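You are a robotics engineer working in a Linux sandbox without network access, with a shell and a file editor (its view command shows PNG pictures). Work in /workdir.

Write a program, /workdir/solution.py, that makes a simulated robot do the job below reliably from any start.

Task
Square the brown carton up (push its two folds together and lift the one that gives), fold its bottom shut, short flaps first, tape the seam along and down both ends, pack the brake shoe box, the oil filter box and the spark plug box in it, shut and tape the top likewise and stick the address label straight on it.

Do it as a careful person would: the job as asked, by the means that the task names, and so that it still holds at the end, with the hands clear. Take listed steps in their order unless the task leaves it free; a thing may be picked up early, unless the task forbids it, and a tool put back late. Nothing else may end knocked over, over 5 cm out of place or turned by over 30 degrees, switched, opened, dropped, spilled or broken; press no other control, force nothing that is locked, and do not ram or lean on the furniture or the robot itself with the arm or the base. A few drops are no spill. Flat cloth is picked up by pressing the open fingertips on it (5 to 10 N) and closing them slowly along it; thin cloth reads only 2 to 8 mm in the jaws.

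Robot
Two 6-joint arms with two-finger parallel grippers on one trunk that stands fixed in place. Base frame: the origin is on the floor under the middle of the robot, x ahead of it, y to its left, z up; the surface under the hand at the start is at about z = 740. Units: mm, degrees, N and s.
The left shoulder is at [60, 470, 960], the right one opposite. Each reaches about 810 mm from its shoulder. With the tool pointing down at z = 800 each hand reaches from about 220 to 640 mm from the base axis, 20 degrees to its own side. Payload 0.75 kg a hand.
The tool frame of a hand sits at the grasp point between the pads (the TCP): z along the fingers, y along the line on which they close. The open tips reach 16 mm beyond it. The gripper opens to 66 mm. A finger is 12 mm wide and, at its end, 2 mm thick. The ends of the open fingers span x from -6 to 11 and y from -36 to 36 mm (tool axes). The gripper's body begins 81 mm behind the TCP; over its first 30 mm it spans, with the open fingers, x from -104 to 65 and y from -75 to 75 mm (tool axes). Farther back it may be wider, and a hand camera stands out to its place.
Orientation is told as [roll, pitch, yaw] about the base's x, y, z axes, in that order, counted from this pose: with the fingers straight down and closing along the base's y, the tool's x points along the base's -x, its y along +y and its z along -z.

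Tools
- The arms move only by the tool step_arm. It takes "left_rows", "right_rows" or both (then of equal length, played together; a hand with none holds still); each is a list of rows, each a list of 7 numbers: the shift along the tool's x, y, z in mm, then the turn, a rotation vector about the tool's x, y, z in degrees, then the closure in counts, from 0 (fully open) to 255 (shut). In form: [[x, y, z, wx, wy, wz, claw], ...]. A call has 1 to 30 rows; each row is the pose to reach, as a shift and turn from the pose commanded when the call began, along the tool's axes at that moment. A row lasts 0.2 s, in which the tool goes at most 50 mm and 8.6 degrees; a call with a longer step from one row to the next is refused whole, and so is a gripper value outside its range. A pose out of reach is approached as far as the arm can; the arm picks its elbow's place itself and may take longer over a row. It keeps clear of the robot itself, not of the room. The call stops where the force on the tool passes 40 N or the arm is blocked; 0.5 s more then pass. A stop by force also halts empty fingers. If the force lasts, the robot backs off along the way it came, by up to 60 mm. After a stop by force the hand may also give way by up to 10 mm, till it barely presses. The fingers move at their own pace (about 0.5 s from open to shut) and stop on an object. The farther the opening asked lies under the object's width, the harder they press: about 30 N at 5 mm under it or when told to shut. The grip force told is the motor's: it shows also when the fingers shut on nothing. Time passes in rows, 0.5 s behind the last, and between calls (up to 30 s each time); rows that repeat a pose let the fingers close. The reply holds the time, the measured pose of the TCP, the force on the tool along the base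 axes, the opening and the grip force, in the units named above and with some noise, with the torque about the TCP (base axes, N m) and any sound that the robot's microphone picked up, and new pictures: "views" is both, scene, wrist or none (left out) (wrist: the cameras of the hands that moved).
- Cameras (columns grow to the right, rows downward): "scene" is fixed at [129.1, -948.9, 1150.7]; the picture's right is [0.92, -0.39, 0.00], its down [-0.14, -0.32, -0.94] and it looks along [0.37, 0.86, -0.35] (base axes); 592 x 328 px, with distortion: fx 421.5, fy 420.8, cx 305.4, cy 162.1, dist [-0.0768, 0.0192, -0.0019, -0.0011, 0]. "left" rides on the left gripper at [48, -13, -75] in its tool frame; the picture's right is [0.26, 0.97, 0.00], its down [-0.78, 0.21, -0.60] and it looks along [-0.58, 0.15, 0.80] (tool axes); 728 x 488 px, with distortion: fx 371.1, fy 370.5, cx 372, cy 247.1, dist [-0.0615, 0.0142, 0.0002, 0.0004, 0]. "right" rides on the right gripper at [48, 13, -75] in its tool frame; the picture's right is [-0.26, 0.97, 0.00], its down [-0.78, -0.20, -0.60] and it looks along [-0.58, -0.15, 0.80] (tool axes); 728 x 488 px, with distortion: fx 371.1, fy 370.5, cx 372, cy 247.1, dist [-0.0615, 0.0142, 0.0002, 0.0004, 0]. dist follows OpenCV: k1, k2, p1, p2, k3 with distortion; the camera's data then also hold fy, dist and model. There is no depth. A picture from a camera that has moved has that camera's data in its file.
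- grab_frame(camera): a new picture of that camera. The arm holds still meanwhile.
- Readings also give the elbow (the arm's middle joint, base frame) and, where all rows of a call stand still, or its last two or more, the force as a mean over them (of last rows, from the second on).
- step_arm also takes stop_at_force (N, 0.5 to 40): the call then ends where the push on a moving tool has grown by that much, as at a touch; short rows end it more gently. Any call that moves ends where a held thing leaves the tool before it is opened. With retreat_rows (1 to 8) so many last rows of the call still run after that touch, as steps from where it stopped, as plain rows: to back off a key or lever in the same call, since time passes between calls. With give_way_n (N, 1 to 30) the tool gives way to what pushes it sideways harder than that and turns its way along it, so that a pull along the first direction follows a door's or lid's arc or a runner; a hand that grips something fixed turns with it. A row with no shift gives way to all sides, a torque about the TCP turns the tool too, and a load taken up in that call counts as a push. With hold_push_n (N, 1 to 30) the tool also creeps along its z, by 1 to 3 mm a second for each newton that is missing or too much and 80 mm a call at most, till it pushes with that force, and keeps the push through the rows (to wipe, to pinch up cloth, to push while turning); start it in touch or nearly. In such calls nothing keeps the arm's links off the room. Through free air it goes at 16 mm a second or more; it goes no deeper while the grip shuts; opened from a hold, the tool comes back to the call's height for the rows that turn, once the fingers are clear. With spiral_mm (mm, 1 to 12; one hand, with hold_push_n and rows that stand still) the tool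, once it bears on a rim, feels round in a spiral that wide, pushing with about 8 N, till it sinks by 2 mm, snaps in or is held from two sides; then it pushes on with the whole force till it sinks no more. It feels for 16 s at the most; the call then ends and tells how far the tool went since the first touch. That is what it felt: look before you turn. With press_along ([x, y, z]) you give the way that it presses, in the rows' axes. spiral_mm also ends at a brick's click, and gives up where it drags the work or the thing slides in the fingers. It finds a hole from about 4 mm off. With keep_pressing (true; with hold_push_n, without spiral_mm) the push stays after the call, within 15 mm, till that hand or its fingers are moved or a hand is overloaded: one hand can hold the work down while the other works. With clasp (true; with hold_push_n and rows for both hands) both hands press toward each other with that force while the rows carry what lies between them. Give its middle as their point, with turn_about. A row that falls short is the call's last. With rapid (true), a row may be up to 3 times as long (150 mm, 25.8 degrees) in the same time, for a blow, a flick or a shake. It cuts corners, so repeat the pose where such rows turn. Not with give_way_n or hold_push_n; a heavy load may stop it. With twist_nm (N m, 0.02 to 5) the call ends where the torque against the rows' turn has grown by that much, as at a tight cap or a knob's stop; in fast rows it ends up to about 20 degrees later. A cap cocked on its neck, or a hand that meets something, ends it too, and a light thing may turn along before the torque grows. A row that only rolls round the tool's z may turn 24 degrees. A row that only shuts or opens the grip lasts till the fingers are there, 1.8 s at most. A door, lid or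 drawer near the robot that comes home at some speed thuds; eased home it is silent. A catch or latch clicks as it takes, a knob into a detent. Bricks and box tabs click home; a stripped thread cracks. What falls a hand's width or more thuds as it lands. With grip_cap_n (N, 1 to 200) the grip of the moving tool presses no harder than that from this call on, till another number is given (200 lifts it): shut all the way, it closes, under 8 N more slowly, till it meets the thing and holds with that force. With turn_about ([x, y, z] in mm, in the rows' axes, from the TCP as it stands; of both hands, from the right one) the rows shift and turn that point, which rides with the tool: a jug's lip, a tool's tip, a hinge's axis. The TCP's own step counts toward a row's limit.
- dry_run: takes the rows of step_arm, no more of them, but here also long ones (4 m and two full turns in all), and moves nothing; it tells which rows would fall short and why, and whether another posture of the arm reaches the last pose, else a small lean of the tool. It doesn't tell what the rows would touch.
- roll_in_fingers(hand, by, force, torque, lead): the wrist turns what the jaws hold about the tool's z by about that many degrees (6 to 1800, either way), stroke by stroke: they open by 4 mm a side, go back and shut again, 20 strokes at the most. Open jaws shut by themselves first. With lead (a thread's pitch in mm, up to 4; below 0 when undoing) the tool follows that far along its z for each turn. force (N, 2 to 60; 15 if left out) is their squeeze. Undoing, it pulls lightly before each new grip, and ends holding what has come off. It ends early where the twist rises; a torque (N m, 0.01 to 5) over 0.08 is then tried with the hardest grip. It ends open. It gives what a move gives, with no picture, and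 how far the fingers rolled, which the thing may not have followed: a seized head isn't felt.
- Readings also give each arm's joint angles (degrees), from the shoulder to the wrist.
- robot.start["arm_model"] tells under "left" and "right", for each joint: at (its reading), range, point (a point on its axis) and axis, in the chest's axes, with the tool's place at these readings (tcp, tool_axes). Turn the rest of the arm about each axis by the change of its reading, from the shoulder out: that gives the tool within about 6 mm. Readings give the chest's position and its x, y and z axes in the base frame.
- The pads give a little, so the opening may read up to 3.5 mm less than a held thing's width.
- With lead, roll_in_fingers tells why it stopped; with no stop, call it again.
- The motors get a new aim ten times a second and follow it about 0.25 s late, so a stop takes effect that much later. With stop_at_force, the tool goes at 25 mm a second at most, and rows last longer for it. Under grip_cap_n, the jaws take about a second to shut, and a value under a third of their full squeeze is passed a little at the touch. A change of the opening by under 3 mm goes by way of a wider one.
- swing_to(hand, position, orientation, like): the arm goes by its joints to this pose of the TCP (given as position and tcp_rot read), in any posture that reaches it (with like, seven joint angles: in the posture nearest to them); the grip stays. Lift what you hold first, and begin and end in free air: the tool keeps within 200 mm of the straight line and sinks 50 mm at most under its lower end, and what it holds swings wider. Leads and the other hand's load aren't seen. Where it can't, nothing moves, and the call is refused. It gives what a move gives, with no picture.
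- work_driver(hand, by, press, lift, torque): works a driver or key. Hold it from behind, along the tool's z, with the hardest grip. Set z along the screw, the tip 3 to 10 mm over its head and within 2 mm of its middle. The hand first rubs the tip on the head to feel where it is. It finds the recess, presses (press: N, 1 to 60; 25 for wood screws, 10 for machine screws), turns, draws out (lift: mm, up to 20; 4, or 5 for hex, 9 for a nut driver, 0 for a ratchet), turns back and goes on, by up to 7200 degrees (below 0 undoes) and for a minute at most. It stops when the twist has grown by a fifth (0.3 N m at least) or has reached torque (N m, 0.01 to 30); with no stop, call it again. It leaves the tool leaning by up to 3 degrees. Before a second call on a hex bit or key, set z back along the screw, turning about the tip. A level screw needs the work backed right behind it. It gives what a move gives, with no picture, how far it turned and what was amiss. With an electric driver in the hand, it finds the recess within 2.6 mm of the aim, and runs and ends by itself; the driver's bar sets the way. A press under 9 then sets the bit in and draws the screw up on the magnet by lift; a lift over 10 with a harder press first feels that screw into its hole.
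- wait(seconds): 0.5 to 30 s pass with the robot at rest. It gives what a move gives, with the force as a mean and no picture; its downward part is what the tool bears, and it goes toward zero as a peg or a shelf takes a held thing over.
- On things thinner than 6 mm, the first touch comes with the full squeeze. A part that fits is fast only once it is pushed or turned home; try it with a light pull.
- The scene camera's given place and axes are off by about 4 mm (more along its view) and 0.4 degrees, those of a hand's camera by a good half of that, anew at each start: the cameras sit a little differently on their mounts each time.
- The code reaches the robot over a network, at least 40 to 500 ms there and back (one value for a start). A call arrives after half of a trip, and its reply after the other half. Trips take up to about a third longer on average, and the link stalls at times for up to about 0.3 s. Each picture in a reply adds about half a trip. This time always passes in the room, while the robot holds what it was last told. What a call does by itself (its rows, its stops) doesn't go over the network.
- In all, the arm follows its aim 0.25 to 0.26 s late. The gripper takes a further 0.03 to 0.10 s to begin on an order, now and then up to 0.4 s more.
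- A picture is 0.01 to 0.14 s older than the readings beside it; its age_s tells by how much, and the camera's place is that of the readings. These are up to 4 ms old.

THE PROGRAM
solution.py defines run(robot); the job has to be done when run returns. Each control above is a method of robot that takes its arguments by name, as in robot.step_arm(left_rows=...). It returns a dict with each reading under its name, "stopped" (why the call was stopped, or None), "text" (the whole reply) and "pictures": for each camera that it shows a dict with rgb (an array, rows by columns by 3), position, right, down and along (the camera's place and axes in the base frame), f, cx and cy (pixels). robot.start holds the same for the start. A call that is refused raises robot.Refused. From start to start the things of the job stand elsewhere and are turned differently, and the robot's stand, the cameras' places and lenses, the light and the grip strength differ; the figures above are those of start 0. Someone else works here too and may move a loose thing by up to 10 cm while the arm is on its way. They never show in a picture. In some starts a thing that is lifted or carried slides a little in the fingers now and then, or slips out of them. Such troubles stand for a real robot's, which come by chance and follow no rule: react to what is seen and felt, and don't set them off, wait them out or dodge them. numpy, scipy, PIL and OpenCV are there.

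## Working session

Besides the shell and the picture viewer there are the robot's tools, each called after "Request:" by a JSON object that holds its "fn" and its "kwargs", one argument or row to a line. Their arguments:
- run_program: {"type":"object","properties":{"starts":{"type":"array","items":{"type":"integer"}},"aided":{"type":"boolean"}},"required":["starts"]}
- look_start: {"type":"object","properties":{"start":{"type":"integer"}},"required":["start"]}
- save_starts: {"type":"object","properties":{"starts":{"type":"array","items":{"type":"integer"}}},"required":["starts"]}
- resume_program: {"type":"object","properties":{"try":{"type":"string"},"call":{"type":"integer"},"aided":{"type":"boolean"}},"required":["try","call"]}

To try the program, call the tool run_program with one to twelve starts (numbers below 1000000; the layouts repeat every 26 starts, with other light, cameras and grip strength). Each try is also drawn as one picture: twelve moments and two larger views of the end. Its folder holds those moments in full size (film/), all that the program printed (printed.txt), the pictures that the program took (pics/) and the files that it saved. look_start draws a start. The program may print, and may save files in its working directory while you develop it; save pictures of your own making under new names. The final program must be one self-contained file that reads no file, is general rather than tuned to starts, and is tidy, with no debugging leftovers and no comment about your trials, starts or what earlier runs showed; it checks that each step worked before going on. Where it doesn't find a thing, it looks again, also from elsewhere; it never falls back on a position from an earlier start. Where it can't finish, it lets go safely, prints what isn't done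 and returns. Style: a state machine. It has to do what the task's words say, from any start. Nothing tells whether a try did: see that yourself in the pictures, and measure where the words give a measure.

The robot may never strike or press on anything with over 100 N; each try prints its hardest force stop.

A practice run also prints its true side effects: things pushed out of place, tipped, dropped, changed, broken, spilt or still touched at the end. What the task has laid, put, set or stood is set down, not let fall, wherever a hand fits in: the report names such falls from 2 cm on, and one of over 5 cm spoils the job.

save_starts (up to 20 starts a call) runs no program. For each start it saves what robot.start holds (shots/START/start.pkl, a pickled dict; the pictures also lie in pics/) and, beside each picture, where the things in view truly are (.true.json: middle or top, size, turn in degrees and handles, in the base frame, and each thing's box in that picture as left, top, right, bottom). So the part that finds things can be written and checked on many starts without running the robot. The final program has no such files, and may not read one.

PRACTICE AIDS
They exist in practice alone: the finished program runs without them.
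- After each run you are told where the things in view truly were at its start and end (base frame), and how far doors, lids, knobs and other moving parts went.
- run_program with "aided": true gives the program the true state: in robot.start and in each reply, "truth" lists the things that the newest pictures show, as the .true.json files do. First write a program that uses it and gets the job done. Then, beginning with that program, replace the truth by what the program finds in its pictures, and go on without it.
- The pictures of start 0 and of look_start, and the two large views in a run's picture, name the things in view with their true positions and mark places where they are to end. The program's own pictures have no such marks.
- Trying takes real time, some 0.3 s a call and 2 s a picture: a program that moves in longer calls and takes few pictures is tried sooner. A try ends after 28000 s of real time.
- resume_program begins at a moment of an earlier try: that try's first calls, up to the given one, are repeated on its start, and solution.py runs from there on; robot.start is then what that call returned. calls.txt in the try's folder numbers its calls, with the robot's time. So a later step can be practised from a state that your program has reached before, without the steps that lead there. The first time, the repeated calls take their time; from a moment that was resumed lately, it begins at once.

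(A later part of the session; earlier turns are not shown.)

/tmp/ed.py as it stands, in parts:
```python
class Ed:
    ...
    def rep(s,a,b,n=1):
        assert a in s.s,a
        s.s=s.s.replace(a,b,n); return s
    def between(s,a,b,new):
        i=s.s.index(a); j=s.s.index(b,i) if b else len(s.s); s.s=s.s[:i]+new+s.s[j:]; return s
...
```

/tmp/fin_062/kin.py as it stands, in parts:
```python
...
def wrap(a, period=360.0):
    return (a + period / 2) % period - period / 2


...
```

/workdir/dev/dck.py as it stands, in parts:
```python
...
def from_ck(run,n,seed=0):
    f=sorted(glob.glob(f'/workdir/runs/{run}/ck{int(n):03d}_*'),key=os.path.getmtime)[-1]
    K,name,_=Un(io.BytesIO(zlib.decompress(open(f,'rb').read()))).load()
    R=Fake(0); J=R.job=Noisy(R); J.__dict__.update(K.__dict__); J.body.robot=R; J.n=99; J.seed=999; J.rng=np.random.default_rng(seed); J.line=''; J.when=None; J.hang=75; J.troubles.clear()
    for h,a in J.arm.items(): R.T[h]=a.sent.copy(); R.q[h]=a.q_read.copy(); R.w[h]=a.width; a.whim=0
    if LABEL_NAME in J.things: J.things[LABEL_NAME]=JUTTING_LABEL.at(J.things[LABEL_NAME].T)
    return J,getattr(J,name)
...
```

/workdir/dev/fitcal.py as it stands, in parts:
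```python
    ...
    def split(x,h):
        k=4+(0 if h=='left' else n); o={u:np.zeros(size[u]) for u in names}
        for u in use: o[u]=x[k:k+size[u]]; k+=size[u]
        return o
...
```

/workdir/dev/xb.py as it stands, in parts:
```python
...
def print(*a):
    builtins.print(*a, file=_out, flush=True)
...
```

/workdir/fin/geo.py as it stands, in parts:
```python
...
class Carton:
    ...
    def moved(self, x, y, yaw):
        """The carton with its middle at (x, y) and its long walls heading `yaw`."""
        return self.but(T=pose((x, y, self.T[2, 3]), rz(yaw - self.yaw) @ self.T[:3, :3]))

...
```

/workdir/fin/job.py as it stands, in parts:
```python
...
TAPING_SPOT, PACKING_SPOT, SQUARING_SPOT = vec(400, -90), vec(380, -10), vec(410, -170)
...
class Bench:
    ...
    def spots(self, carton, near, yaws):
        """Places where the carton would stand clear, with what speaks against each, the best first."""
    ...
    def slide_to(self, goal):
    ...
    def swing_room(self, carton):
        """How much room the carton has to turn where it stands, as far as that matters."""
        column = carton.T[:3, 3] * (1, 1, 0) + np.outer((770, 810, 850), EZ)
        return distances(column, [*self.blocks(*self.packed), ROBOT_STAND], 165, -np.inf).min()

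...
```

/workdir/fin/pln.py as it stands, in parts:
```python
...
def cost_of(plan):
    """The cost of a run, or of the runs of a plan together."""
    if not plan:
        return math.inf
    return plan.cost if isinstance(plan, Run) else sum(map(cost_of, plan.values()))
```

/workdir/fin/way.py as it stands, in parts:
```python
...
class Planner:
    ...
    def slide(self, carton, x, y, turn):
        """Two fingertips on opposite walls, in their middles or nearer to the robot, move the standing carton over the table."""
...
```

```bash
cd /workdir/fin; wc -l *.py; grep -n "def " job.py | head -100
```

```text
    23 cal.py
   232 eye.py
   199 geo.py
   843 job.py
   166 kin.py
   231 mot.py
    73 obj.py
   243 per.py
   152 pln.py
    32 vis.py
   424 way.py
  2618 total
12:def need(condition, otherwise):
18:def effort(steps, carton):
31:    def __init__(self, robot):
37:    def thing(self, name):
40:    def blocks(self, *without):
44:    def planner(self, *without):
47:    def on_table(self, points):
51:    def begin(self, plan, exactly=False):
64:    def park(self):
69:    def views_of(self, target, hands=HANDS, ranges=(330, 280, 390), sides=GLANCE_FROM):
81:    def glance(self, aside=NO_PUSH, guesses=()):
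92:    def watch(self, views):
104:    def approach(self, plan):
117:    def search(self, name):
132:    def note(self, name, thing):
142:    def sight(self, name, hand):
151:    def close_in(self, name, hand, run):
160:    def spots(self, carton, near, yaws):
170:    def best_spot(self, carton, steps, near, yaws):
183:    def arrange(self, steps, near, yaws):
191:    def sliding(self, goal, pivot, turn):
203:    def slide_to(self, goal):
220:    def swing_room(self, carton):
225:    def tipping(self, end, goal):
240:    def tip_over(self, end, steps, near, yaws):
257:    def free_places(self, name, ys, best):
265:    def move_box(self, name, places, costs):
305:    def set_aside(self):
311:        def freedom(points):
321:    def take_gun(self):
344:    def see_gun(self, doubt=(5, 0.6, 3, 3, 4)):
353:    def carry_gun(self, goal):
360:    def lay_gun(self):
363:        def laying(start=None):
375:    def leave_gun(self):
386:    def lift_off(self, hand, height=30.0):
395:    def feel_table(self, plan):
399:        def height(T):
414:    def __init__(self, robot):
421:    def end(self):
424:    def survey(self):
451:    def make_room(self):
455:    def square(self):
480:    def span(self):
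484:    def drag_flat(self, good_enough):
509:    def tacked(self, end):
513:    def strip_start(self, carton, end):
518:    def taping(self, end):
525:    def shutting(self, end):
528:    def stand(self):
533:    def fold_short(self):
550:    def fold_long(self):
568:    def tape(self):
579:        def roll(stage, play=None, braced=False, **how):
615:    def check_tape(self):
633:    def turn(self):
642:    def packing(self):
644:        def fetch(name, carton):
650:    def flip(self):
655:    def spread(self):
666:    def pack(self):
677:    def laying(self, carton, hand, grip):
683:    def pinching(self, carton, label):
692:    def see_label(self):
707:    def take_label(self):
730:    def stick_label(self):
748:    def press_label(self):
761:    def finish(self):
770:    def let_go(self):
791:    def fails(self, state, why):
796:    def recover(self, state):
811:    def undone(self):
819:    def run(self, state):
837:    def enter(self, state):
841:def run(robot):
```

```bash
cd /workdir/fin; sed -n '/def spots/,/def move_box/p' job.py
```

```text
    def spots(self, carton, near, yaws):
        """Places where the carton would stand clear, with what speaks against each, the best first."""
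        blocks, found = self.blocks(*self.packed), []
        for dx, dy, yaw in itertools.product(range(-80, 81, 20), range(-140, 101, 20), yaws):
            there = carton.moved(*(near + (dx, dy)), carton.yaw + wrap(yaw - carton.yaw, 180))
            gap = min(there.gap(blocks), self.on_table(there.T[:3, 3]) - (58 if carton.shear < 15 else 85))
            if gap > 8 and all(np.linalg.norm(there.T[:2, 3] - place) > 25 for place in self.shunned):
                found.append((math.hypot(dx, dy) / 20 + abs(yaw - yaws[0]) / 5 + max(0, 45 - gap) / 5, there))
        return sorted(found, key=lambda pair: pair[0])

    def best_spot(self, carton, steps, near, yaws):
        """Another place for the carton, where the steps can be done even if it ends a little beside it."""
        others = [pair for pair in self.spots(carton, near, yaws) if (np.array(apart(pair[1].T, self.carton.T)) > (10, 4)).any()]
        tried = ((against + effort(steps, there), there) for against, there in others[:150])
        good, fair = (pair for pair in tried if pair[0] < math.inf), []
        for _ in range(2):
            for cost, there in sorted(itertools.islice(good, 4), key=lambda pair: pair[0]):
                misses = sum(effort(steps, there.but(shifted(there.T, error))) == math.inf for error in LANDING_ERRORS)
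                if not misses:
                    return there
                fair.append((cost + 30 * misses, there))
        return min(need(fair, 'there is no place where the arms can work on the carton'), key=lambda pair: pair[0])[1]

    def arrange(self, steps, near, yaws):
        """Slides the carton to where the steps can be done, unless they can be done where it is."""
        for _ in range(3):
            if effort(steps, self.carton) < math.inf:
                return
            self.slide_to(self.best_spot(self.carton, steps, near, yaws))
        raise Trouble('the carton does not get to where the arms can work on it')

    def sliding(self, goal, pivot, turn):
        """The legs of a slide, with a new pair of walls between the fingertips for each quarter turn: plans and ends."""
        planner, start, legs = self.planner(*self.packed), self.carton.yaw, [(None, self.carton)]
        changes = np.arange(-585, 586, 90) + np.interp(pivot.T[1, 3], (-250, -110), (18, 0))
        cuts = sorted((yaw for yaw in changes if 14 < (yaw - start) * np.sign(turn) < abs(turn) - 14), reverse=bool(turn < 0))
        for yaw in (*cuts, start + turn):
            carton, at = legs[-1][1], (pivot if yaw in cuts else goal).T[:2, 3]
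            legs.append((planner.slide(carton, *at, wrap(yaw - carton.yaw)), carton.moved(*at, yaw)))
            if not legs[-1][0]:
                return None
        return legs[1:]

    def slide_to(self, goal):
        turn = wrap(goal.yaw - self.carton.yaw)
        roomy = sorted(self.spots(self.carton, TAPING_SPOT, [0])[:24], key=lambda pair: 2 * pair[0] - self.swing_room(pair[1]))
        pivots = [there for _, there in roomy[::3]] + [self.carton, goal] if abs(turn) > 28 else [goal]
        turns_tried = [turn, turn - math.copysign(360, turn)] if abs(turn) > 150 else [turn]
        ways = filter(None, (self.sliding(goal, pivot, turn) for pivot in pivots for turn in turns_tried))
        legs = min(itertools.islice(ways, 3), key=lambda legs: sum(cost_of(plan) for plan, _ in legs), default=None)
        self.shunned = [] if legs else [*self.shunned, goal.T[:2, 3]]
        for plan, there in need(legs, 'there is no way to slide the carton to its place'):
            self.approach(plan)
            count = len(plan['left'].poses)
            self.body.play(plan, 1, 2, speed=5)
            self.body.play(plan, 3, count - 3)
            self.carton = there
            self.body.play(plan, count - 2, count - 1)
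        self.glance()

    def swing_room(self, carton):
        """How much room the carton has to turn where it stands, as far as that matters."""
        column = carton.T[:3, 3] * (1, 1, 0) + np.outer((770, 810, 850), EZ)
        return distances(column, [*self.blocks(*self.packed), ROBOT_STAND], 165, -np.inf).min()

    def tipping(self, end, goal):
        """The best way to bring one end of the carton up, if it can be done ending at the goal: the plan and the path."""
        planner, best = self.planner(), (math.inf, None, None)
        here, there = (*self.carton.T[:2, 3], 0), (*goal.T[:2, 3], wrap(goal.yaw - self.carton.yaw, 180))
        others = [(x, y, wrap(yaw - self.carton.yaw, 180)) for yaw in (90, 78, 102) for y in (-110, -170, -50) for x in (370, 330, 410, 450)]
        for count, via in enumerate((here, there, *others)):
            for height, to in itertools.product((14, 44), (there, via)):
                against = height / 3 + 25 * (to != there)
                for path in tippings(self.carton, end, via, to, height):
                    plan = planner.carry(path) if against + 20 < best[0] else None
                    best = min(best, (against + cost_of(plan), plan, path), key=lambda option: option[0])
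            if best[0] < 45 + 3 * count:
                break
        return best[1:]

    def tip_over(self, end, steps, near, yaws):
        """Lifts the carton, turns it with that end up and sets it down where the steps can be done."""
        here = (*self.carton.T[:2, 3], 0)
        turned = next(tippings(self.carton, end, here, here))[-1].over_table()
        plan, path = self.tipping(end, self.best_spot(turned, steps, near, yaws))
        if not plan:
            self.slide_to(self.best_spot(self.carton, [], TAPING_SPOT - (30, 20), [-90]))
            raise Trouble('the carton could not be lifted where it stood')
        self.approach(plan)
        count = len(plan['left'].poses)
        self.body.play(plan, 1, 2, speed=4, hold=2)
        self.body.play(plan, 3, count - 4, speed=10)
        self.carton = path[-1].over_table()
        self.body.play(plan, count - 3, count - 1, speed=4)
        self.glance()
        need(end * self.carton.T[2, 1] > 0.9, 'the carton has not come to stand on its end')

    def free_places(self, name, ys, best):
        """Places for a box on the table, well clear of all else; with their costs and the box's rim at each."""
        places, _, rim = footprints(self.thing(name), range(230, 561, 20), ys, range(0, 180, 30), raised(np.eye(4), TABLE + 3))
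        rim = rim + TABLE * EZ
        gap = distances(rim, self.blocks(name) + self.carton.blocks() + [ROBOT_STAND], 70, -np.inf).min(1)
        keep = (self.on_table(rim).min(1) > 20) & (gap > 25)
        return places[keep], ((70 - gap) / 6 + np.linalg.norm(places[:, :2, 3] - best, axis=1) / 40)[keep], rim[keep]

    def move_box(self, name, places, costs):
```

```bash
cd /workdir/fin; sed -n '1,215p' way.py
```

```text
def tip_at(at, z, y, point=TIP):
    """The tool pose with the fingers along z, closing along y, and the tool's `point` at `at`."""
    R = aim(z, y)
    return pose(at - R @ point, R)


def leaning(R, about_x=(0,), about_y=(0,)):
    return np.array([R @ rx(a) @ ry(b) for a in about_x for b in about_y])


def one_finger(R, toward, width):
    """In tool axes, the tip of the finger that lies more `toward` a direction."""
    side = np.sign(R[:, :, 1] @ toward)
    return TIP - EZ + np.outer(side * (width / 2 + 1), EY)


def seam(carton):
    """Frame in the middle of the carton's upper face: x along the seam toward the right hand's side, z up."""
    near = carton.wall(carton.facing('right', SHORT_SIDES))
    return pose(carton.T[:3, 3] + 52.3 * EZ, rz(heading(near[:3, 2])))


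def gun_on(face, x, z, lean=64.0):
    """The gun's frame with its roller at (x, z) of the seam's frame and its handle leaning ahead."""
    return face @ pose((x, 0, z), aim(EY, -EX) @ rz(lean)) @ pose(-ROLLER)


def gun_tipped(home, pitch, height, short):
    """The gun tipped up about its nose, which is `short` of its place on the table as long as the gun stands steeply."""
    return home @ pose((150 - short * min(pitch / 30, 1), 0, height), ry(pitch)) @ pose((-150, 0, 0))


def label_grip(label, x, z, grip):
    """The tool pose with the fingertips x from the label's near end and z over it; `grip` is the hand's yaw and way up."""
    return label @ tip_at(vec(x - LABEL_LENGTH / 2, 0, z), rz(grip[0]) @ ry(25) @ EX, grip[1] * EZ)


def tippings(carton, end, via, goal, height=14.0):
    """Paths just over the table that bring one end of the carton up at `via` and go on to `goal` (x, y and turn of each)."""
    axis = EX if abs(carton.T[2, 0]) < 0.5 else EZ
    for angle in (-90, 90, -180, 180):
        if end * (carton.T[:3, :3] @ expm(angle * axis))[2, 1] > 0.9:
            stops = np.array([(*carton.T[:2, 3], 0, 0), (*via, 0), (*via, angle), (*goal, angle)])
            moments = [stops[0]]
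            for a, b in zip(stops, stops[1:]):
                moments += list(np.linspace(a, b, 1 + math.ceil(np.abs((b - a) / (40, 40, 15, 15)).max()))[1:])
            path = [carton.but(pose((x, y, 0), rz(turn) @ carton.T[:3, :3] @ expm(roll * axis))) for x, y, turn, roll in moments]
            yield [carton, *[k.over_table(height) for k in path], path[-1].over_table(2)]


GRIPPED_AT, USUAL_HOLD, HANGING, STRADDLE, HOLD_AT = -82.0, vec(-97, 0, 27, 83, -3.5), 84.0, 30.0, -90.0

# The gun has play in the fingers: these are its angles when it is pressed on the top and against the wall.
PLAY_ON_TOP, PLAY_ON_WALL = 3.5, -6.5


def strip(first):
    """The stages of a strip of tape: the roller's x and z in the seam's frame, the gun's lean, the push down and inward."""
    cut = [(113 + max(12, -26.6 * math.sin(math.radians(lean - 70.2))), -52, lean, 0, 3) for lean in (54, 46, 40, 34, 26)]
    return {'hover': [(first, 45, 64, 0, 0)], 'land': [(first, 13, 64, 0, 0), (first, 13, 64, 6, 0)],
            'along': [(x, 13, 64, 8.5, 0) for x in np.linspace(first, 106, 2 + int((106 - first) / 45))[1:]],
            'over': [(106, 18, 64, 0, 0), (137, 14, 64, 0, 0)], 'round': [(137, -6, 64, 0, 0), (128, -6, 64, 0, 0)],
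            'against': [(125, -6, 64, 0, 2.5), (125, -9, 64, 0, 6)], 'down': [(125, -9, 64, 0, 6), (125, -52, 64, 0, 6)], 'cut': cut,
            'away': [(cut[-1][0], -52, 26, 0, 0), (160, -52, 26, 0, 0), (200, 80, 26, 0, 0)]}


class Planner:
    """Finds the hands' runs for the steps of the job, round the boxes in `blocks`; each plan is None if there is none."""

    def __init__(self, arms, blocks):
        self.arm, self.blocks = arms, blocks

    def together(self, **keys):
        plan, beside = {}, None
        for hand in keys:
            plan[hand] = beside = choose(self.arm[hand], keys[hand], beside=beside)
            if not beside:
                return None
        return plan

    def passes(self, cartons, margin=8.0):
        need = min(margin, cartons[0].gap(self.blocks) - 1)
        return all(carton.gap(self.blocks) >= need for carton in cartons[1:])

    def path(self, carton, x, y, turn, stride):
        """The carton at even steps of a shift to (x, y) and a turn; to get past things, on a bow or one after the other."""
        shift, bows = vec(x, y) - carton.T[:2, 3], ((0, 0), (-20, 0), (20, 0), (0, -25), (0, 25), (-45, 0), (45, 0))
        for lead, bow in itertools.product((0, 1, -1) if abs(turn) > 10 else (0,), bows):
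            count = 1 + int((1 + abs(lead)) * max(abs(turn) / 15, np.linalg.norm(shift) / stride, 2 * any(bow)))
            steps = np.linspace(0, 1 + abs(lead), 2 * count + 1)
            shares = zip(np.clip(steps - (lead < 0), 0, 1), np.clip(steps - (lead > 0), 0, 1))
            path = [carton.moved(*(carton.T[:2, 3] + s * shift + math.sin(math.pi * s) * vec(*bow)), carton.yaw + t * turn) for s, t in shares]
            if self.passes(path):
                return path[::2]
        return None

    def viewpoint(self, hand, target, side, ranges, spread=35.0):
        """The hand's camera looks at the target from about that side."""
        along = (AXES @ CAMERA[hand][:3, :3] @ rx(14))[:, :, 2]
        off = np.degrees(np.arccos(np.clip(along @ -unit(side), -1, 1)))
        near = off < spread
        poses = [poses_at(target - far * along[near], AXES[near], CAMERA[hand][:3, 3]) for far in ranges]
        cost = np.add.outer(np.arange(len(ranges)), 6 * (off[near] / spread) ** 2).ravel()
        return choose(self.arm[hand], [Key(np.concatenate(poses), self.blocks, cost, OPEN, False)])

    def drag(self, carton, x, y, turn, on_table):
        """Fingertips pressed on the flat carton draw it over the table; one hand will do if it need not turn."""
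        path = self.path(carton, x, y, turn, 70)
        if not path:
            return None

        def keys(spot):
            at = [apply(k.T, spot + 6 * EZ) for k in path]
            pull = 4 * unit(at[-1] - at[0] + 1e-6) - 7 * EZ
            return [pointing(at[0] + 30 * EZ, self.blocks, -EZ, 50, touch=False), pointing(at[0], self.blocks, -EZ, 50, push=-7 * EZ),
                    *[pointing(p, self.blocks, -EZ, 50, push=pull) for p in at[1:]],
                    pointing(at[-1] + 30 * EZ, self.blocks, -EZ, 50, touch=False)]

        pairs = [vec(a, b, 0) for a, b in ((-135, 0), (-100, 100), (-100, -100), (0, 110), (-120, 50), (-120, -50))]
        spots = [spot for spot in pairs if min(on_table(apply(k.T, np.array([spot, -spot]))).min() for k in path) > 20]
        spots.sort(key=lambda spot: -unit(spot) @ path[len(path) // 2].T[1, :3])
        plan = next(filter(None, (self.together(left=keys(spot), right=keys(-spot)) for spot in spots[:4])), None)
        return plan if plan or turn else self.together(right=keys(0 * EX))

    def square(self, carton, squeeze=22.0):
        """The folds are pushed together, the right one is lifted, and the creases are bent on till the tube stays square.

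        The left fingertips lie on the table and bear low on their fold; the right fingers overhang theirs.
        """
        C = pose((*carton.wall('front')[:2, 3], TABLE), rz(carton.yaw))

        def left(outward=0.0, height=0.0, push=0.0, tipped=0.0):
            return vec(110 - outward, 0, 2.4 + height) + ry(tipped) @ vec(-221, 0, 0), 45 + tipped / 4, push

        def right(angle, outward=0.0, height=0.0, push=0.0, tilt=0.0):
            return vec(113.5 + outward, 0, height - 3.5) + ry(-angle) @ vec(150, 0, 0), tilt + np.interp(angle, (18, 54), (9, 0)), push

        pushes = ((2, squeeze), (9, squeeze), (18, squeeze), (30, 4), (42, 3), (54, 2), (66, 2), (79, 1.5), (92, 1.5))
        pairs = [(left(14, 28), right(carton.shear, 14, 28)), (left(9), right(carton.shear, 9))]
        pairs += [(left(push=push), right(max(angle, carton.shear), push=push if carton.shear < 20 else 2)) for angle, push in pushes]
        pairs += [(left(push=push, tipped=tipped), right(92, 0, -tipped / 10, push, tipped / 2.3)) for tipped, push in
                  ((12, 1.5), (24, 1.5), (36, 1.5), (46, 1.5), (28, 0), (12, 0), (0, 0))]
        pairs += [(left(22, 4), right(92, 30, tilt=10)), (left(36, 45), right(92, 50, 35, tilt=20))]
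        opened = [carton.but(C @ pose(vec(0, 0, 3.5) + ry(-shear) @ vec(75, 0, 0)), shear) for shear in (30, 60, 90)]
        if min(k.gap(self.blocks) for k in opened) < 9:
            return None

        def run(hand, y, way=1, yaw=0):
            keys = []
            for at, tilt, push in (pair[hand == 'right'] for pair in pairs):
                if hand == 'left':
                    T, width = tip_at(at + y * EY, rz(yaw) @ ry(-tilt) @ -EZ, way * rz(yaw) @ EX, TIP + 2 * way * EY), SHUT
                else:
                    T, width, push = tip_at(at + y * EY, ry(tilt) @ -EZ, -EY, vec(-1.5, 0, 15)), OPEN - 2 * abs(y), -push
                keys.append(Key(C @ T, self.blocks, abs(y) / 150 + abs(yaw) / 15, width, push=push * C[:3, 0]))
            return choose(self.arm[hand], keys)

        for yaws in ((0,), (-10, 10)):
            lefts = {y: min((run('left', y, way, yaw) for way in (1, -1) for yaw in yaws), key=cost_of) for y in (0, -22, 22)}
            best = min(({'left': left_run, 'right': left_run and run('right', y)} for y, left_run in lefts.items()), key=cost_of)
            if cost_of(best) < math.inf:
                return best
        return None

    def carry(self, path):
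        """The carton is clasped between the open hands and goes through these poses."""
        if not self.passes(path):
            return None
        sides = SHORT_SIDES if abs(path[0].T[2, 0]) < 0.5 else LONG_SIDES
        tilts = np.arange(-48, 49, 6)
        slant = np.tile(np.abs(np.sin(np.radians(tilts))), 2)
        best = None
        for line in (0, 1):
            def key(carton, side, off, push=0.0):
                wall = carton.wall(side)
                R = np.concatenate([leaning(aim(-wall[:3, 2], way * wall[:3, line]), about_y=tilts) for way in (1, -1)])
                poses = poses_at(wall[:3, 3] + np.outer(1.5 + off + 5 * slant, wall[:3, 2]), R, TIP)
                return Key(poses, self.blocks + carton.blocks(), 3 * slant ** 2, OPEN, off < 5, -push * wall[:3, 2])

            keys = {}
            for hand in HANDS:
                side = path[0].facing(hand, sides)
                keys[hand] = [key(path[0], side, 22), key(path[0], side, 0), *[key(k, side, 0, 6) for k in path],
                              key(path[-1], side, 0), key(path[-1], side, 22)]
            best = min(best, self.together(**keys), key=cost_of)
        return best

    def slide(self, carton, x, y, turn):
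        """Two fingertips on opposite walls, in their middles or nearer to the robot, move the standing carton over the table."""
        path = self.path(carton, x, y, turn, 40)
        if not path:
            return None

        def keys(side, aside):
            def key(k, off, push=0.0):
                at, out = k.wall(side)[:3, 3] + 10 * EZ + k.T[:3, :3] @ aside, k.wall(side)[:3, 2]
                return pointing(at + (1.5 + off) * out, self.blocks + k.blocks(), -out - 0.5 * EZ, touch=off < 5, push=-push * out)

            return [key(carton, 20), key(carton, 2), *[key(k, 2, 4.5) for k in path], key(path[-1], 2), key(path[-1], 20)]

        halfway, best = carton.moved(x, y, carton.yaw + turn / 2), None
        sides = {hand: halfway.facing(hand) for hand in HANDS}
        along = EX if sides['left'] in LONG_SIDES else EZ
        for aside in (0, -35 * np.sign(halfway.T[0, :3] @ along)):
            best = min(best, self.together(**{hand: keys(side, aside * along) for hand, side in sides.items()}), key=cost_of)
            if cost_of(best) < 25:
                break
        return best

    def short_flaps(self, carton, end):
        """Each open hand folds a short flap in with one finger and pinches it against its wall, so that it stays down."""
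        keys = {}
        for hand in HANDS:
```

```bash
cd /workdir/fin; cat pln.py; cat ../dev/dck.py
```

```text
def turns(axis, degrees):
    """Rotations about one axis by many angles."""
    return Rot.from_rotvec(np.outer(degrees, axis), degrees=True).as_matrix()


def poses_at(at, R, point):
    """Tool poses with the axes R that put the tool's `point` at `at`."""
    T = np.tile(np.eye(4), (len(R), 1, 1))
    T[:, :3, :3], T[:, :3, 3] = R, at - np.einsum('nij,nj->ni', R, np.broadcast_to(point, (len(R), 3)))
    return T


def all_axes():
    """Tool axes spread evenly over all that point level or down."""
    axes = []
    for tilt in range(0, 91, 10):
        for around in np.linspace(0, 360, 1 + int(32 * math.sin(math.radians(tilt))), endpoint=False):
            axes.append(rz(around) @ ry(tilt) @ rz(-around) @ DOWN @ turns(EZ, range(0, 360, 18)))
    return np.concatenate(axes)


AXES = all_axes()


def ik_all(shoulder, T):
    """Joint angles for many poses."""
    T = inv(shoulder) @ T
    w = T[:, :3, 3] - WRIST * T[:, :3, 2]
    r = np.hypot(w[:, 0], w[:, 1])
    c = np.clip((r * r + w[:, 2] ** 2 - UPPER ** 2 - FORE ** 2) / (2 * UPPER * FORE), -1, 1)
    bend = np.arccos(c)
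    q1 = np.degrees(np.arctan2(w[:, 1], w[:, 0]))
    q2 = np.degrees(np.arctan2(r, w[:, 2]) - np.arctan2(FORE * np.sin(bend), UPPER + FORE * c)) - UPPER_BEND
    q3 = np.degrees(bend) + UPPER_BEND
    M = (turns(EZ, q1) @ turns(EY, q2 + q3)).transpose(0, 2, 1) @ T[:, :3, :3]
    q5 = np.degrees(np.arccos(np.clip(M[:, 2, 2], -1, 1)))
    q4, q6 = np.degrees(np.arctan2(M[:, 1, 2], M[:, 0, 2])), np.degrees(np.arctan2(M[:, 2, 1], -M[:, 2, 0]))
    return np.column_stack([q1, q2, q3, q4, q5, q6])


class Key:
    """A moment of a move: the poses that would do, their costs, what must stay clear, and the push to have."""

    def __init__(self, poses, blocks, cost=0.0, width=0.0, touch=True, push=(0, 0, 0), held=()):
        self.poses, self.blocks, self.width, self.touch = np.reshape(poses, (-1, 4, 4)), list(blocks), width, touch
        self.cost, self.push, self.held = np.zeros(len(self.poses)) + cost, np.array(push, float), held

    def clearance(self, T, blocks):
        """How far the hand, in each of these poses, is from the boxes; fingertips that are to touch count less."""
        shape = np.array([*hand_balls(self.width, 12 if self.touch else 0), *self.held])
        share = np.clip((15 - shape[:, 2]) / 60, 0.1, 1) if self.touch else 1
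        world = shape[:, :3] @ T[:, :3, :3].transpose(0, 2, 1) + T[:, None, :3, 3]
        return ((distances(world, blocks, 56) - shape[:, 3]) / share).min(1)

    def sweep(self, following, A, B):
        """The clearance on the way from each of the poses A to its B, from what stands still until the following key."""
        still = set(map(id, following.blocks))
        blocks, key = [b for b in self.blocks if id(b) in still] + [NEAR_STAND], self if self.touch else following
        turn = Rot.from_matrix(A[:, :3, :3].transpose(0, 2, 1) @ B[:, :3, :3]).as_rotvec()
        between = [poses_at(A[:, :3, 3] + s * (B - A)[:, :3, 3], A[:, :3, :3] @ Rot.from_rotvec(s * turn).as_matrix(), 0 * EX)
                   for s in (0.25, 0.5, 0.75)]
        return key.clearance(np.concatenate(between), blocks).reshape(3, -1).min(0)

    def options(self, arm, more=(), most=200):
        """Joint angles, poses and costs of the choices that are in reach and clear, also of the boxes in `more`."""
        q = ik_all(arm.shoulder, self.poses)
        room = np.minimum(np.minimum(q - arm.offset - Q_LO, Q_HI - q + arm.offset).min(1), q[:, 2] - 22)
        cost = self.cost + (np.maximum(14 - room, 0) / 5) ** 2 + arm.whim * (np.abs(q).sum(1) % 1)
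        keep = np.flatnonzero(room > 3.5)
        keep = keep[np.argsort(cost[keep])][:4 * most]
        q, T, cost = q[keep], self.poses[keep], cost[keep]
        if not len(q):
            return q, T, cost
        blocks = [*self.blocks, *more, NEAR_STAND]
        elbow = apply(arm.shoulder, turns(EZ, q[:, 0]) @ turns(EY, q[:, 1]) @ vec(60, 0, 300))
        wrist = T[:, :3, 3] - WRIST * T[:, :3, 2]
        forearm = elbow[:, None] + np.linspace(0.3, 1, 8)[:, None] * (wrist - elbow)[:, None]
        gap = np.minimum(self.clearance(T, blocks), distances(forearm, blocks, 60).min(1) - 38)
        cost = cost + (np.maximum(20 - gap, 0) / 5) ** 2
        keep = np.flatnonzero(gap > 2)
        keep = keep[np.argsort(cost[keep])][:2 * most]
        return q[keep], T[keep], cost[keep]


def pointing(at, blocks, toward, spread=60.0, **more):
    """The shut fingertips at a point, the hand pointing roughly `toward`."""
    off = np.degrees(np.arccos(np.clip(AXES[:, :, 2] @ unit(toward), -1, 1)))
    near = off < spread
    return Key(poses_at(at, AXES[near], TIP - EZ), blocks, 2 * (off[near] / spread) ** 2, **more)


class Run:
    """One hand's way through its keys: a pose, joint angles and a push for each."""

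    def __init__(self, keys, poses, q, cost):
        self.poses, self.q, self.cost = poses, q, cost
        self.pushes, self.widths = [key.push for key in keys], [key.width for key in keys]


def turning(before, after):
    """What it costs to go from each of some joint angles to each of others."""
    step = np.abs(before[:, None] - after[None])
    return (step[..., 3:] ** 2).sum(-1) / 400 + np.where(step.max(-1) > 60, np.inf, 0)


def totals(costs, steps):
    """For each choice of each layer, the cost of the cheapest way there from the first layer."""
    found = [costs[0]]
    for cost, step in zip(costs[1:], steps):
        found.append(cost + (found[-1][:, None] + step).min(0))
    return found


def choose(arm, keys, start=None, beside=None):
    """The cheapest smooth run through the keys, clear of the other hand's run; None if there is none."""
    layers = []
    for i, key in enumerate(keys):
        at = min(i, len(beside.poses) - 1) if beside else 0
        layers.append(key.options(arm, hand_blocks(beside.poses[at], beside.widths[at]) if beside else ()))
        if not len(layers[-1][0]):
            return None
    q, T, costs = map(list, zip(*layers))
    costs[0] = costs[0] + (np.abs(q[0] - arm.q)[:, 3:].sum(1) / 200 if start is None else turning(start[None], q[0])[0])
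    steps = [turning(*pair) for pair in zip(q, q[1:])]
    for _ in range(5):
        ahead = totals(costs, steps)
        picks, total = [ahead[-1].argmin()], float(ahead[-1].min())
        if total == math.inf:
            return None
        for before, step in zip(ahead[-2::-1], steps[::-1]):
            picks.insert(0, (before + step[:, picks[0]]).argmin())
        poses, angles = ([layer[k] for layer, k in zip(choices, picks)] for choices in (T, q))
        grazing = [i for i in range(len(steps)) if keys[i].sweep(keys[i + 1], poses[i][None], poses[i + 1][None]) < 1]
        if not grazing:
            between = [blend(A, B, s) for A, B in zip(poses, poses[1:]) for s in (0.25, 0.5, 0.75, 1)]
            return Run(keys, poses, angles, total) if arm.reaches(between, angles[0]) else None
        # Where the hand would graze something between two keys, the likeliest steps are checked and the bad ones barred.
        behind = totals(costs[::-1], [step.T for step in steps[::-1]])[::-1]
        for i in grazing:
            through = ahead[i][:, None] + steps[i] + behind[i + 1]
            a, b = np.unravel_index(np.argsort(through, axis=None)[:120], through.shape)
            steps[i][a, b] += np.where(keys[i].sweep(keys[i + 1], T[i][a], T[i + 1][b]) < 3, np.inf, 0)
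    return None


def cost_of(plan):
    """The cost of a run, or of the runs of a plan together."""
    if not plan:
        return math.inf
    return plan.cost if isinstance(plan, Run) else sum(map(cost_of, plan.values()))
# dry run from a checkpoint of a real run: dck.py RUN n [seed]
exec(open('/workdir/dev/dry3.py').read().split("PATIENCE=4")[0]); PATIENCE=4
import zlib,glob
class Un(pickle.Unpickler):
    def persistent_load(s,p): return None if p=='ROBOT' else globals().get(p,object)
def from_ck(run,n,seed=0):
    f=sorted(glob.glob(f'/workdir/runs/{run}/ck{int(n):03d}_*'),key=os.path.getmtime)[-1]
    K,name,_=Un(io.BytesIO(zlib.decompress(open(f,'rb').read()))).load()
    R=Fake(0); J=R.job=Noisy(R); J.__dict__.update(K.__dict__); J.body.robot=R; J.n=99; J.seed=999; J.rng=np.random.default_rng(seed); J.line=''; J.when=None; J.hang=75; J.troubles.clear()
    for h,a in J.arm.items(): R.T[h]=a.sent.copy(); R.q[h]=a.q_read.copy(); R.w[h]=a.width; a.whim=0
    if LABEL_NAME in J.things: J.things[LABEL_NAME]=JUTTING_LABEL.at(J.things[LABEL_NAME].T)
    return J,getattr(J,name)
if __name__=='__main__':
    J,st=from_ck(*sys.argv[1:3]); t=time.time()
    if len(sys.argv)>3:
        _e=Noisy.enter
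        def enter(s,state):
            if state.__name__==sys.argv[3]: return None
            return _e(s,state)
        Noisy.enter=enter
    J.run(st); print(sys.argv[1],f'cpu {time.time()-t:.0f}',J.line)
```

```bash
cd /workdir/dev; cat > t_tmp.py <<'E'
exec(open('/workdir/dev/dck.py').read().split("if __name__")[0])
J,st=from_ck('062_start52',482)
print(st.__name__, J.carton.T[:3,3], J.carton.yaw)
goal=J.carton.moved(320,-230,253)
import functools
def sliding(self, goal, pivot, turn):
    planner, start = self.planner(*self.packed), self.carton.yaw
    yaws = np.linspace(start, start + turn, 2 + int(abs(turn) / 15))
    stops = [(self.carton, start), *[(self.carton.moved(*pivot.T[:2, 3], yaw), yaw) for yaw in yaws], (goal, start+turn)]
    n=[0]
    @functools.cache
    def onward(i):
        if i==len(stops)-1: return []
        carton, yaw = stops[i]
        for j in range(len(stops)-1, i, -1):
            there, to = stops[j]
            if abs(to-yaw) < 96 and (abs(to-yaw)>20 or i==0 or j==len(stops)-1):
                n[0]+=1
                plan = planner.slide(carton, *there.T[:2,3], to-yaw)
                if plan and onward(j) is not None:
                    return [(plan, there), *onward(j)]
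        return None
    r=onward(0); return r,n[0]
roomy = sorted(J.spots(J.carton, TAPING_SPOT, [0])[:24], key=lambda pair: 2 * pair[0] - J.swing_room(pair[1]))
for _,p in roomy[:14]:
    for turn in (181,-179):
        t=time.time(); r,n=sliding(J,goal,p,turn)
        print(p.T[:2,3].round(), turn, round(J.swing_room(p)), n, f'{time.time()-t:.1f}s', r and [(round(cost_of(a)), round(b.yaw)) for a,b in r],flush=True)
E
timeout 550 python3 t_tmp.py
```

```text
turn [333.1 -55.7 792.3] 71.85883129884398
[ 340. -230.] 181 151 14 25.4s [(40, 141), (24, -163), (32, -121), (17, -107)]
[ 340. -230.] -179 151 20 22.5s [(43, 57), (30, -18), (56, -47), (15, -107)]
[ 320. -230.] 181 152 32 41.8s None
[ 320. -230.] -179 152 17 16.7s None
[ 320. -210.] 181 150 32 38.4s None
[ 320. -210.] -179 150 17 15.9s None
[ 360. -230.] 181 139 14 15.0s [(29, 141), (35, -163), (20, -121), (19, -107)]
[ 360. -230.] -179 139 8 10.7s [(46, 57), (50, -33), (50, -107)]
[ 340. -210.] 181 136 15 20.7s [(39, 141), (21, -177), (32, -121), (23, -107)]
[ 340. -210.] -179 136 20 17.2s [(35, 57), (35, -18), (51, -47), (15, -107)]
[ 380. -230.] 181 130 3 6.6s [(51, 155), (38, -121), (47, -107)]
[ 380. -230.] -179 130 7 0.3s None
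[ 400. -230.] 181 123 9 9.0s [(46, 155), (28, -177), (27, -107), (17, -107)]
[ 400. -230.] -179 123 7 0.3s None
[ 420. -230.] 181 119 22 10.9s None
[ 420. -230.] -179 119 7 0.4s None
[ 360. -210.] 181 123 12 15.1s [(28, 141), (26, -177), (21, -121), (18, -107)]
[ 360. -210.] -179 123 7 0.5s None
[ 440. -230.] 181 113 17 8.5s None
[ 440. -230.] -179 113 7 0.5s None
[ 460. -230.] 181 110 12 6.6s None
[ 460. -230.] -179 110 7 0.5s None
[ 480. -230.] 181 110 7 0.7s None
[ 480. -230.] -179 110 7 0.5s None
[ 380. -210.] 181 112 33 20.8s None
[ 380. -210.] -179 112 7 0.4s None
[ 400. -210.] 181 104 27 13.7s None
[ 400. -210.] -179 104 7 0.3s None
```

```bash
cd /workdir/dev; head -20 ../fin/kin.py; python3 - <<'E'
from ed import *
with Ed('job.py') as e:
    e.between('    def sliding(self, goal, pivot, turn):','    def slide_to(self, goal):','''    def sliding(self, goal, pivot, turn):
        """The legs of a slide by way of the pivot, with other walls between the fingertips each quarter turn: plans and ends."""
        planner, start = self.planner(*self.packed), self.carton
        handy = np.interp(pivot.T[1, 3], (-250, -110), (63, 45)) - start.yaw
        cuts = [(abs(wrap(step, 90)), handy + step) for step in range(-540, 541, 15) if 14 < (handy + step) * np.sign(turn) < abs(turn) - 14]
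        stops = [(off, cut, start.moved(*pivot.T[:2, 3], start.yaw + cut)) for off, cut in (*cuts, (50, 0), (50, turn))]
        stops = sorted([*stops, (1, turn, goal)], key=lambda stop: (stop[0], -abs(stop[1])))

        @functools.cache
        def onward(carton, turned):
            for _, cut, there in stops:
                if abs(cut - turned) < 104 and (there is goal or carton is start or abs(cut) > abs(turned) + 20):
                    plan = planner.slide(carton, *there.T[:2, 3], cut - turned)
                    if plan and (there is goal or onward(there, cut)):
                        return [(plan, there)] + ([] if there is goal else onward(there, cut))
            return None

        return onward(start, 0)

''')
    e.rep('roomy[::3]] +','roomy[::2]] +')
E
grep -n "pinch_short" ../fin/*.py; sed -n '/def take_label/,/def stick_label/p' ../fin/job.py; cat ed.py build.sh
```

```text
import collections
import contextlib
import copy
import functools
import itertools
import math
import numpy as np
import cv2
from scipy.spatial import ConvexHull
from scipy.spatial.transform import Rotation as Rot

HANDS = ('left', 'right')
TABLE = 740.0
EX, EY, EZ = np.eye(3)
DOWN = np.diag([-1.0, 1.0, -1.0])
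SIGN = {'left': np.array([-1, 1, 1, -1, 1, -1.0]), 'right': np.ones(6)}
Q_LO = np.array([-175, -104, 2, -175, 7, -175.0])
Q_HI = np.array([175, 70, 178, 175, 126, 175.0])
UPPER, UPPER_BEND, FORE, WRIST = math.hypot(60, 300), math.degrees(math.atan2(60, 300)), 300.0, 199.7

../fin/job.py:424:        self.label_grip, self.label_place, self.labelled, self.pinch_short = None, None, False, 0
../fin/job.py:710:                return label, label.T @ pose(-np.clip(pushed_in - 8 + self.pinch_short, self.pinch_short, 12) * EX)
../fin/job.py:728:            self.pinch_short += 4
    def take_label(self):
        label, pinched = self.see_label()
        if not self.pinching(self.carton, pinched)[0]:
            self.arrange([lambda k: self.pinching(k, pinched)[0]], TAPING_SPOT - (0, 40), (*PACKING_YAWS, -80))
            return self.take_label
        plan, self.label_grip = self.pinching(self.carton, pinched)
        self.approach(plan)
        hand, = plan
        self.body.play(plan, 1, 1)
        self.body.settle(hand)
        self.body.play(plan, 2, 2, speed=4)
        if self.body.grip(hand, SHUT) > 3.5:
            self.body.grip(hand, plan[hand].widths[0])
            self.body.move({hand: plan[hand].poses[1::-1]}, speed=5)
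            self.pinch_short += 4
            raise Trouble('the fingers have caught the feeder')
        self.body.play(plan, 3, 5, speed=5)
        _, fit = locate([self.eyes.look('scene')], label, solids(self.carton.blocks()))
        need(fit.support < 0.65 or fit.count < 14, 'the label has stayed on its feeder')
        del self.things[LABEL_NAME]
        self.arm[hand].holds, self.arm[hand].held = LABEL_NAME, [part((-35, 42), (-30, 30), (15, 110))]
        return self.stick_label

    def stick_label(self):
class Ed:
    def __init__(s,f): s.f='/workdir/fin/'+f if '/' not in f else f; s.s=open(s.f).read()
    def rep(s,a,b,n=1):
        assert a in s.s,a
        s.s=s.s.replace(a,b,n); return s
    def between(s,a,b,new):
        i=s.s.index(a); j=s.s.index(b,i) if b else len(s.s); s.s=s.s[:i]+new+s.s[j:]; return s
    def __enter__(s): return s
    def __exit__(s,e,*a):
        if e is None: open(s.f,'w').write(s.s)
#!/bin/bash
# build.sh [extra dev files] -> solution.py
cd /workdir/fin; cat kin.py vis.py geo.py pln.py mot.py per.py cal.py obj.py eye.py way.py job.py > /tmp/core.py
cd /workdir/dev; cat /tmp/core.py "$@" > ../solution.py; python3 -m py_compile ../solution.py
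```

```bash
cd /workdir/dev; sed -i 's/self.body.grip(hand, SHUT) > 3.5:/self.body.grip(hand, SHUT) > 4.8:/' ../fin/job.py; timeout 560 python3 dck.py 062_start52 482 2>&1 | tail -8 | cut -c1-600; cat dry3.py
```

```text
The carton is packed, taped and labelled.
062_start52 cpu 235  turn[slide 320,-230,-107]<210s> turn tape check_t take_la[slide 360,-230,-100] take_la stick_l press_l finish
# noisy dry run with the real run loop: dry3.py starts (layout = n % 26, seed = n)
exec(open('/workdir/dev/dry2.py').read().split("if __name__")[0])
import io,contextlib as cl
class Noisy(Dry):
    def survey(s):
        for a in s.arm.values():
            a.offset=np.clip(s.rng.normal(0,1,6),-1.8,1.8)*vec(.9,.5,.4,2.7,1.4,1.9); a.adopt()
        r=super().survey(); d=pose((*s.rng.normal(0,2.5,2),0))
        s.carton=s.carton.but(d@s.carton.T); s.things={n:t.at(d@t.T) for n,t in s.things.items()}; s.gun_left=s.gun_home=s.things[GUN_NAME].T
        s.hang=s.rng.uniform(67,84); return r
    def glance(s,*a,**k):
        if not any(a.press.any() for a in s.arm.values()): s.carton=s.carton.but(shifted(s.carton.T,s.rng.normal(0,1,3)*(3,3,1.2)))
        return super().glance(*a,**k)
    def see_gun(s,doubt=(5,)):
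        if doubt[0]==8 and s.hold[3]==75: s.hold[3]=s.hang
        else: s.hold[3]=min(s.hold[3]+s.rng.uniform(0,1),90)
        return super().see_gun()
    def leave_gun(s):
        super().leave_gun(); s.things[GUN_NAME]=GUN.at(shifted(s.gun_home,s.rng.normal(0,1,3)*(7,4,1))); s.gun_left=s.things[GUN_NAME].T
    def enter(s,state):
        if state.__name__==s.when:
            s.when=None; name=list(BOXES)[s.rng.integers(3)]
            for _ in range(30):
                b=s.things[name].at(shifted(s.things[name].T,(*s.rng.uniform(-70,70,2),s.rng.uniform(-20,20))))
                if s.on_table(b.rim()).min()>10 and distances(b.rim(),s.blocks(name)+s.carton.blocks()+[ROBOT_STAND],50,-1e9).min()>20:
                    s.things[name]=b; s.line+=f' MOVED{name[0]}{b.T[:2,3].round()}'; raise Trouble('moved')
        return super().enter(state)
    def fails(s,state,why):
        tb=traceback.extract_tb(why.__traceback__) if isinstance(why,Exception) else []
        if str(why)!='moved': s.line+=f'\n      !{state.__name__}: {why!r:.90} '+'>'.join(f'{f.name}:{f.lineno}' for f in tb[3:] if f.name!='need')+'\n     '
        pickle.dump(s,open(f'/tmp/dj/{s.seed}_fail.pkl','wb')); s.troubles[state.__name__]+=1
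def one(n):
    R=Fake(n%26); J=R.job=Noisy(R); J.n=n%26; J.seed=n; J.rng=np.random.default_rng(n); J.line=''; t=time.time()
    J.when=[None,None,'square','stand','flip','spread'][J.rng.integers(6)]
    out=io.StringIO()
    with cl.redirect_stdout(out): J.run(J.survey)
    line=J.line.replace(' survey make_ro',' ').replace(' make_ro','').replace(' check_t','').replace(' fold_sh fold_lo tape',' F').replace(' turn tape','').replace(' stick_l press_l finish','')
    import re; line=re.sub(r'<-?\d+,-?\d+,\d+>','',line)
    print(n,f'({n%26})','OK' if not J.undone() else 'FAILED',f'sim {R.t:.0f} cpu {time.time()-t:.0f}',line,flush=True)
PATIENCE=4
if __name__=='__main__':
    from multiprocessing import Pool
    with Pool(int(os.environ.get("NP",2))) as p: p.map(one,[int(a) for a in sys.argv[1:] if a[0]!='-'],1)
```

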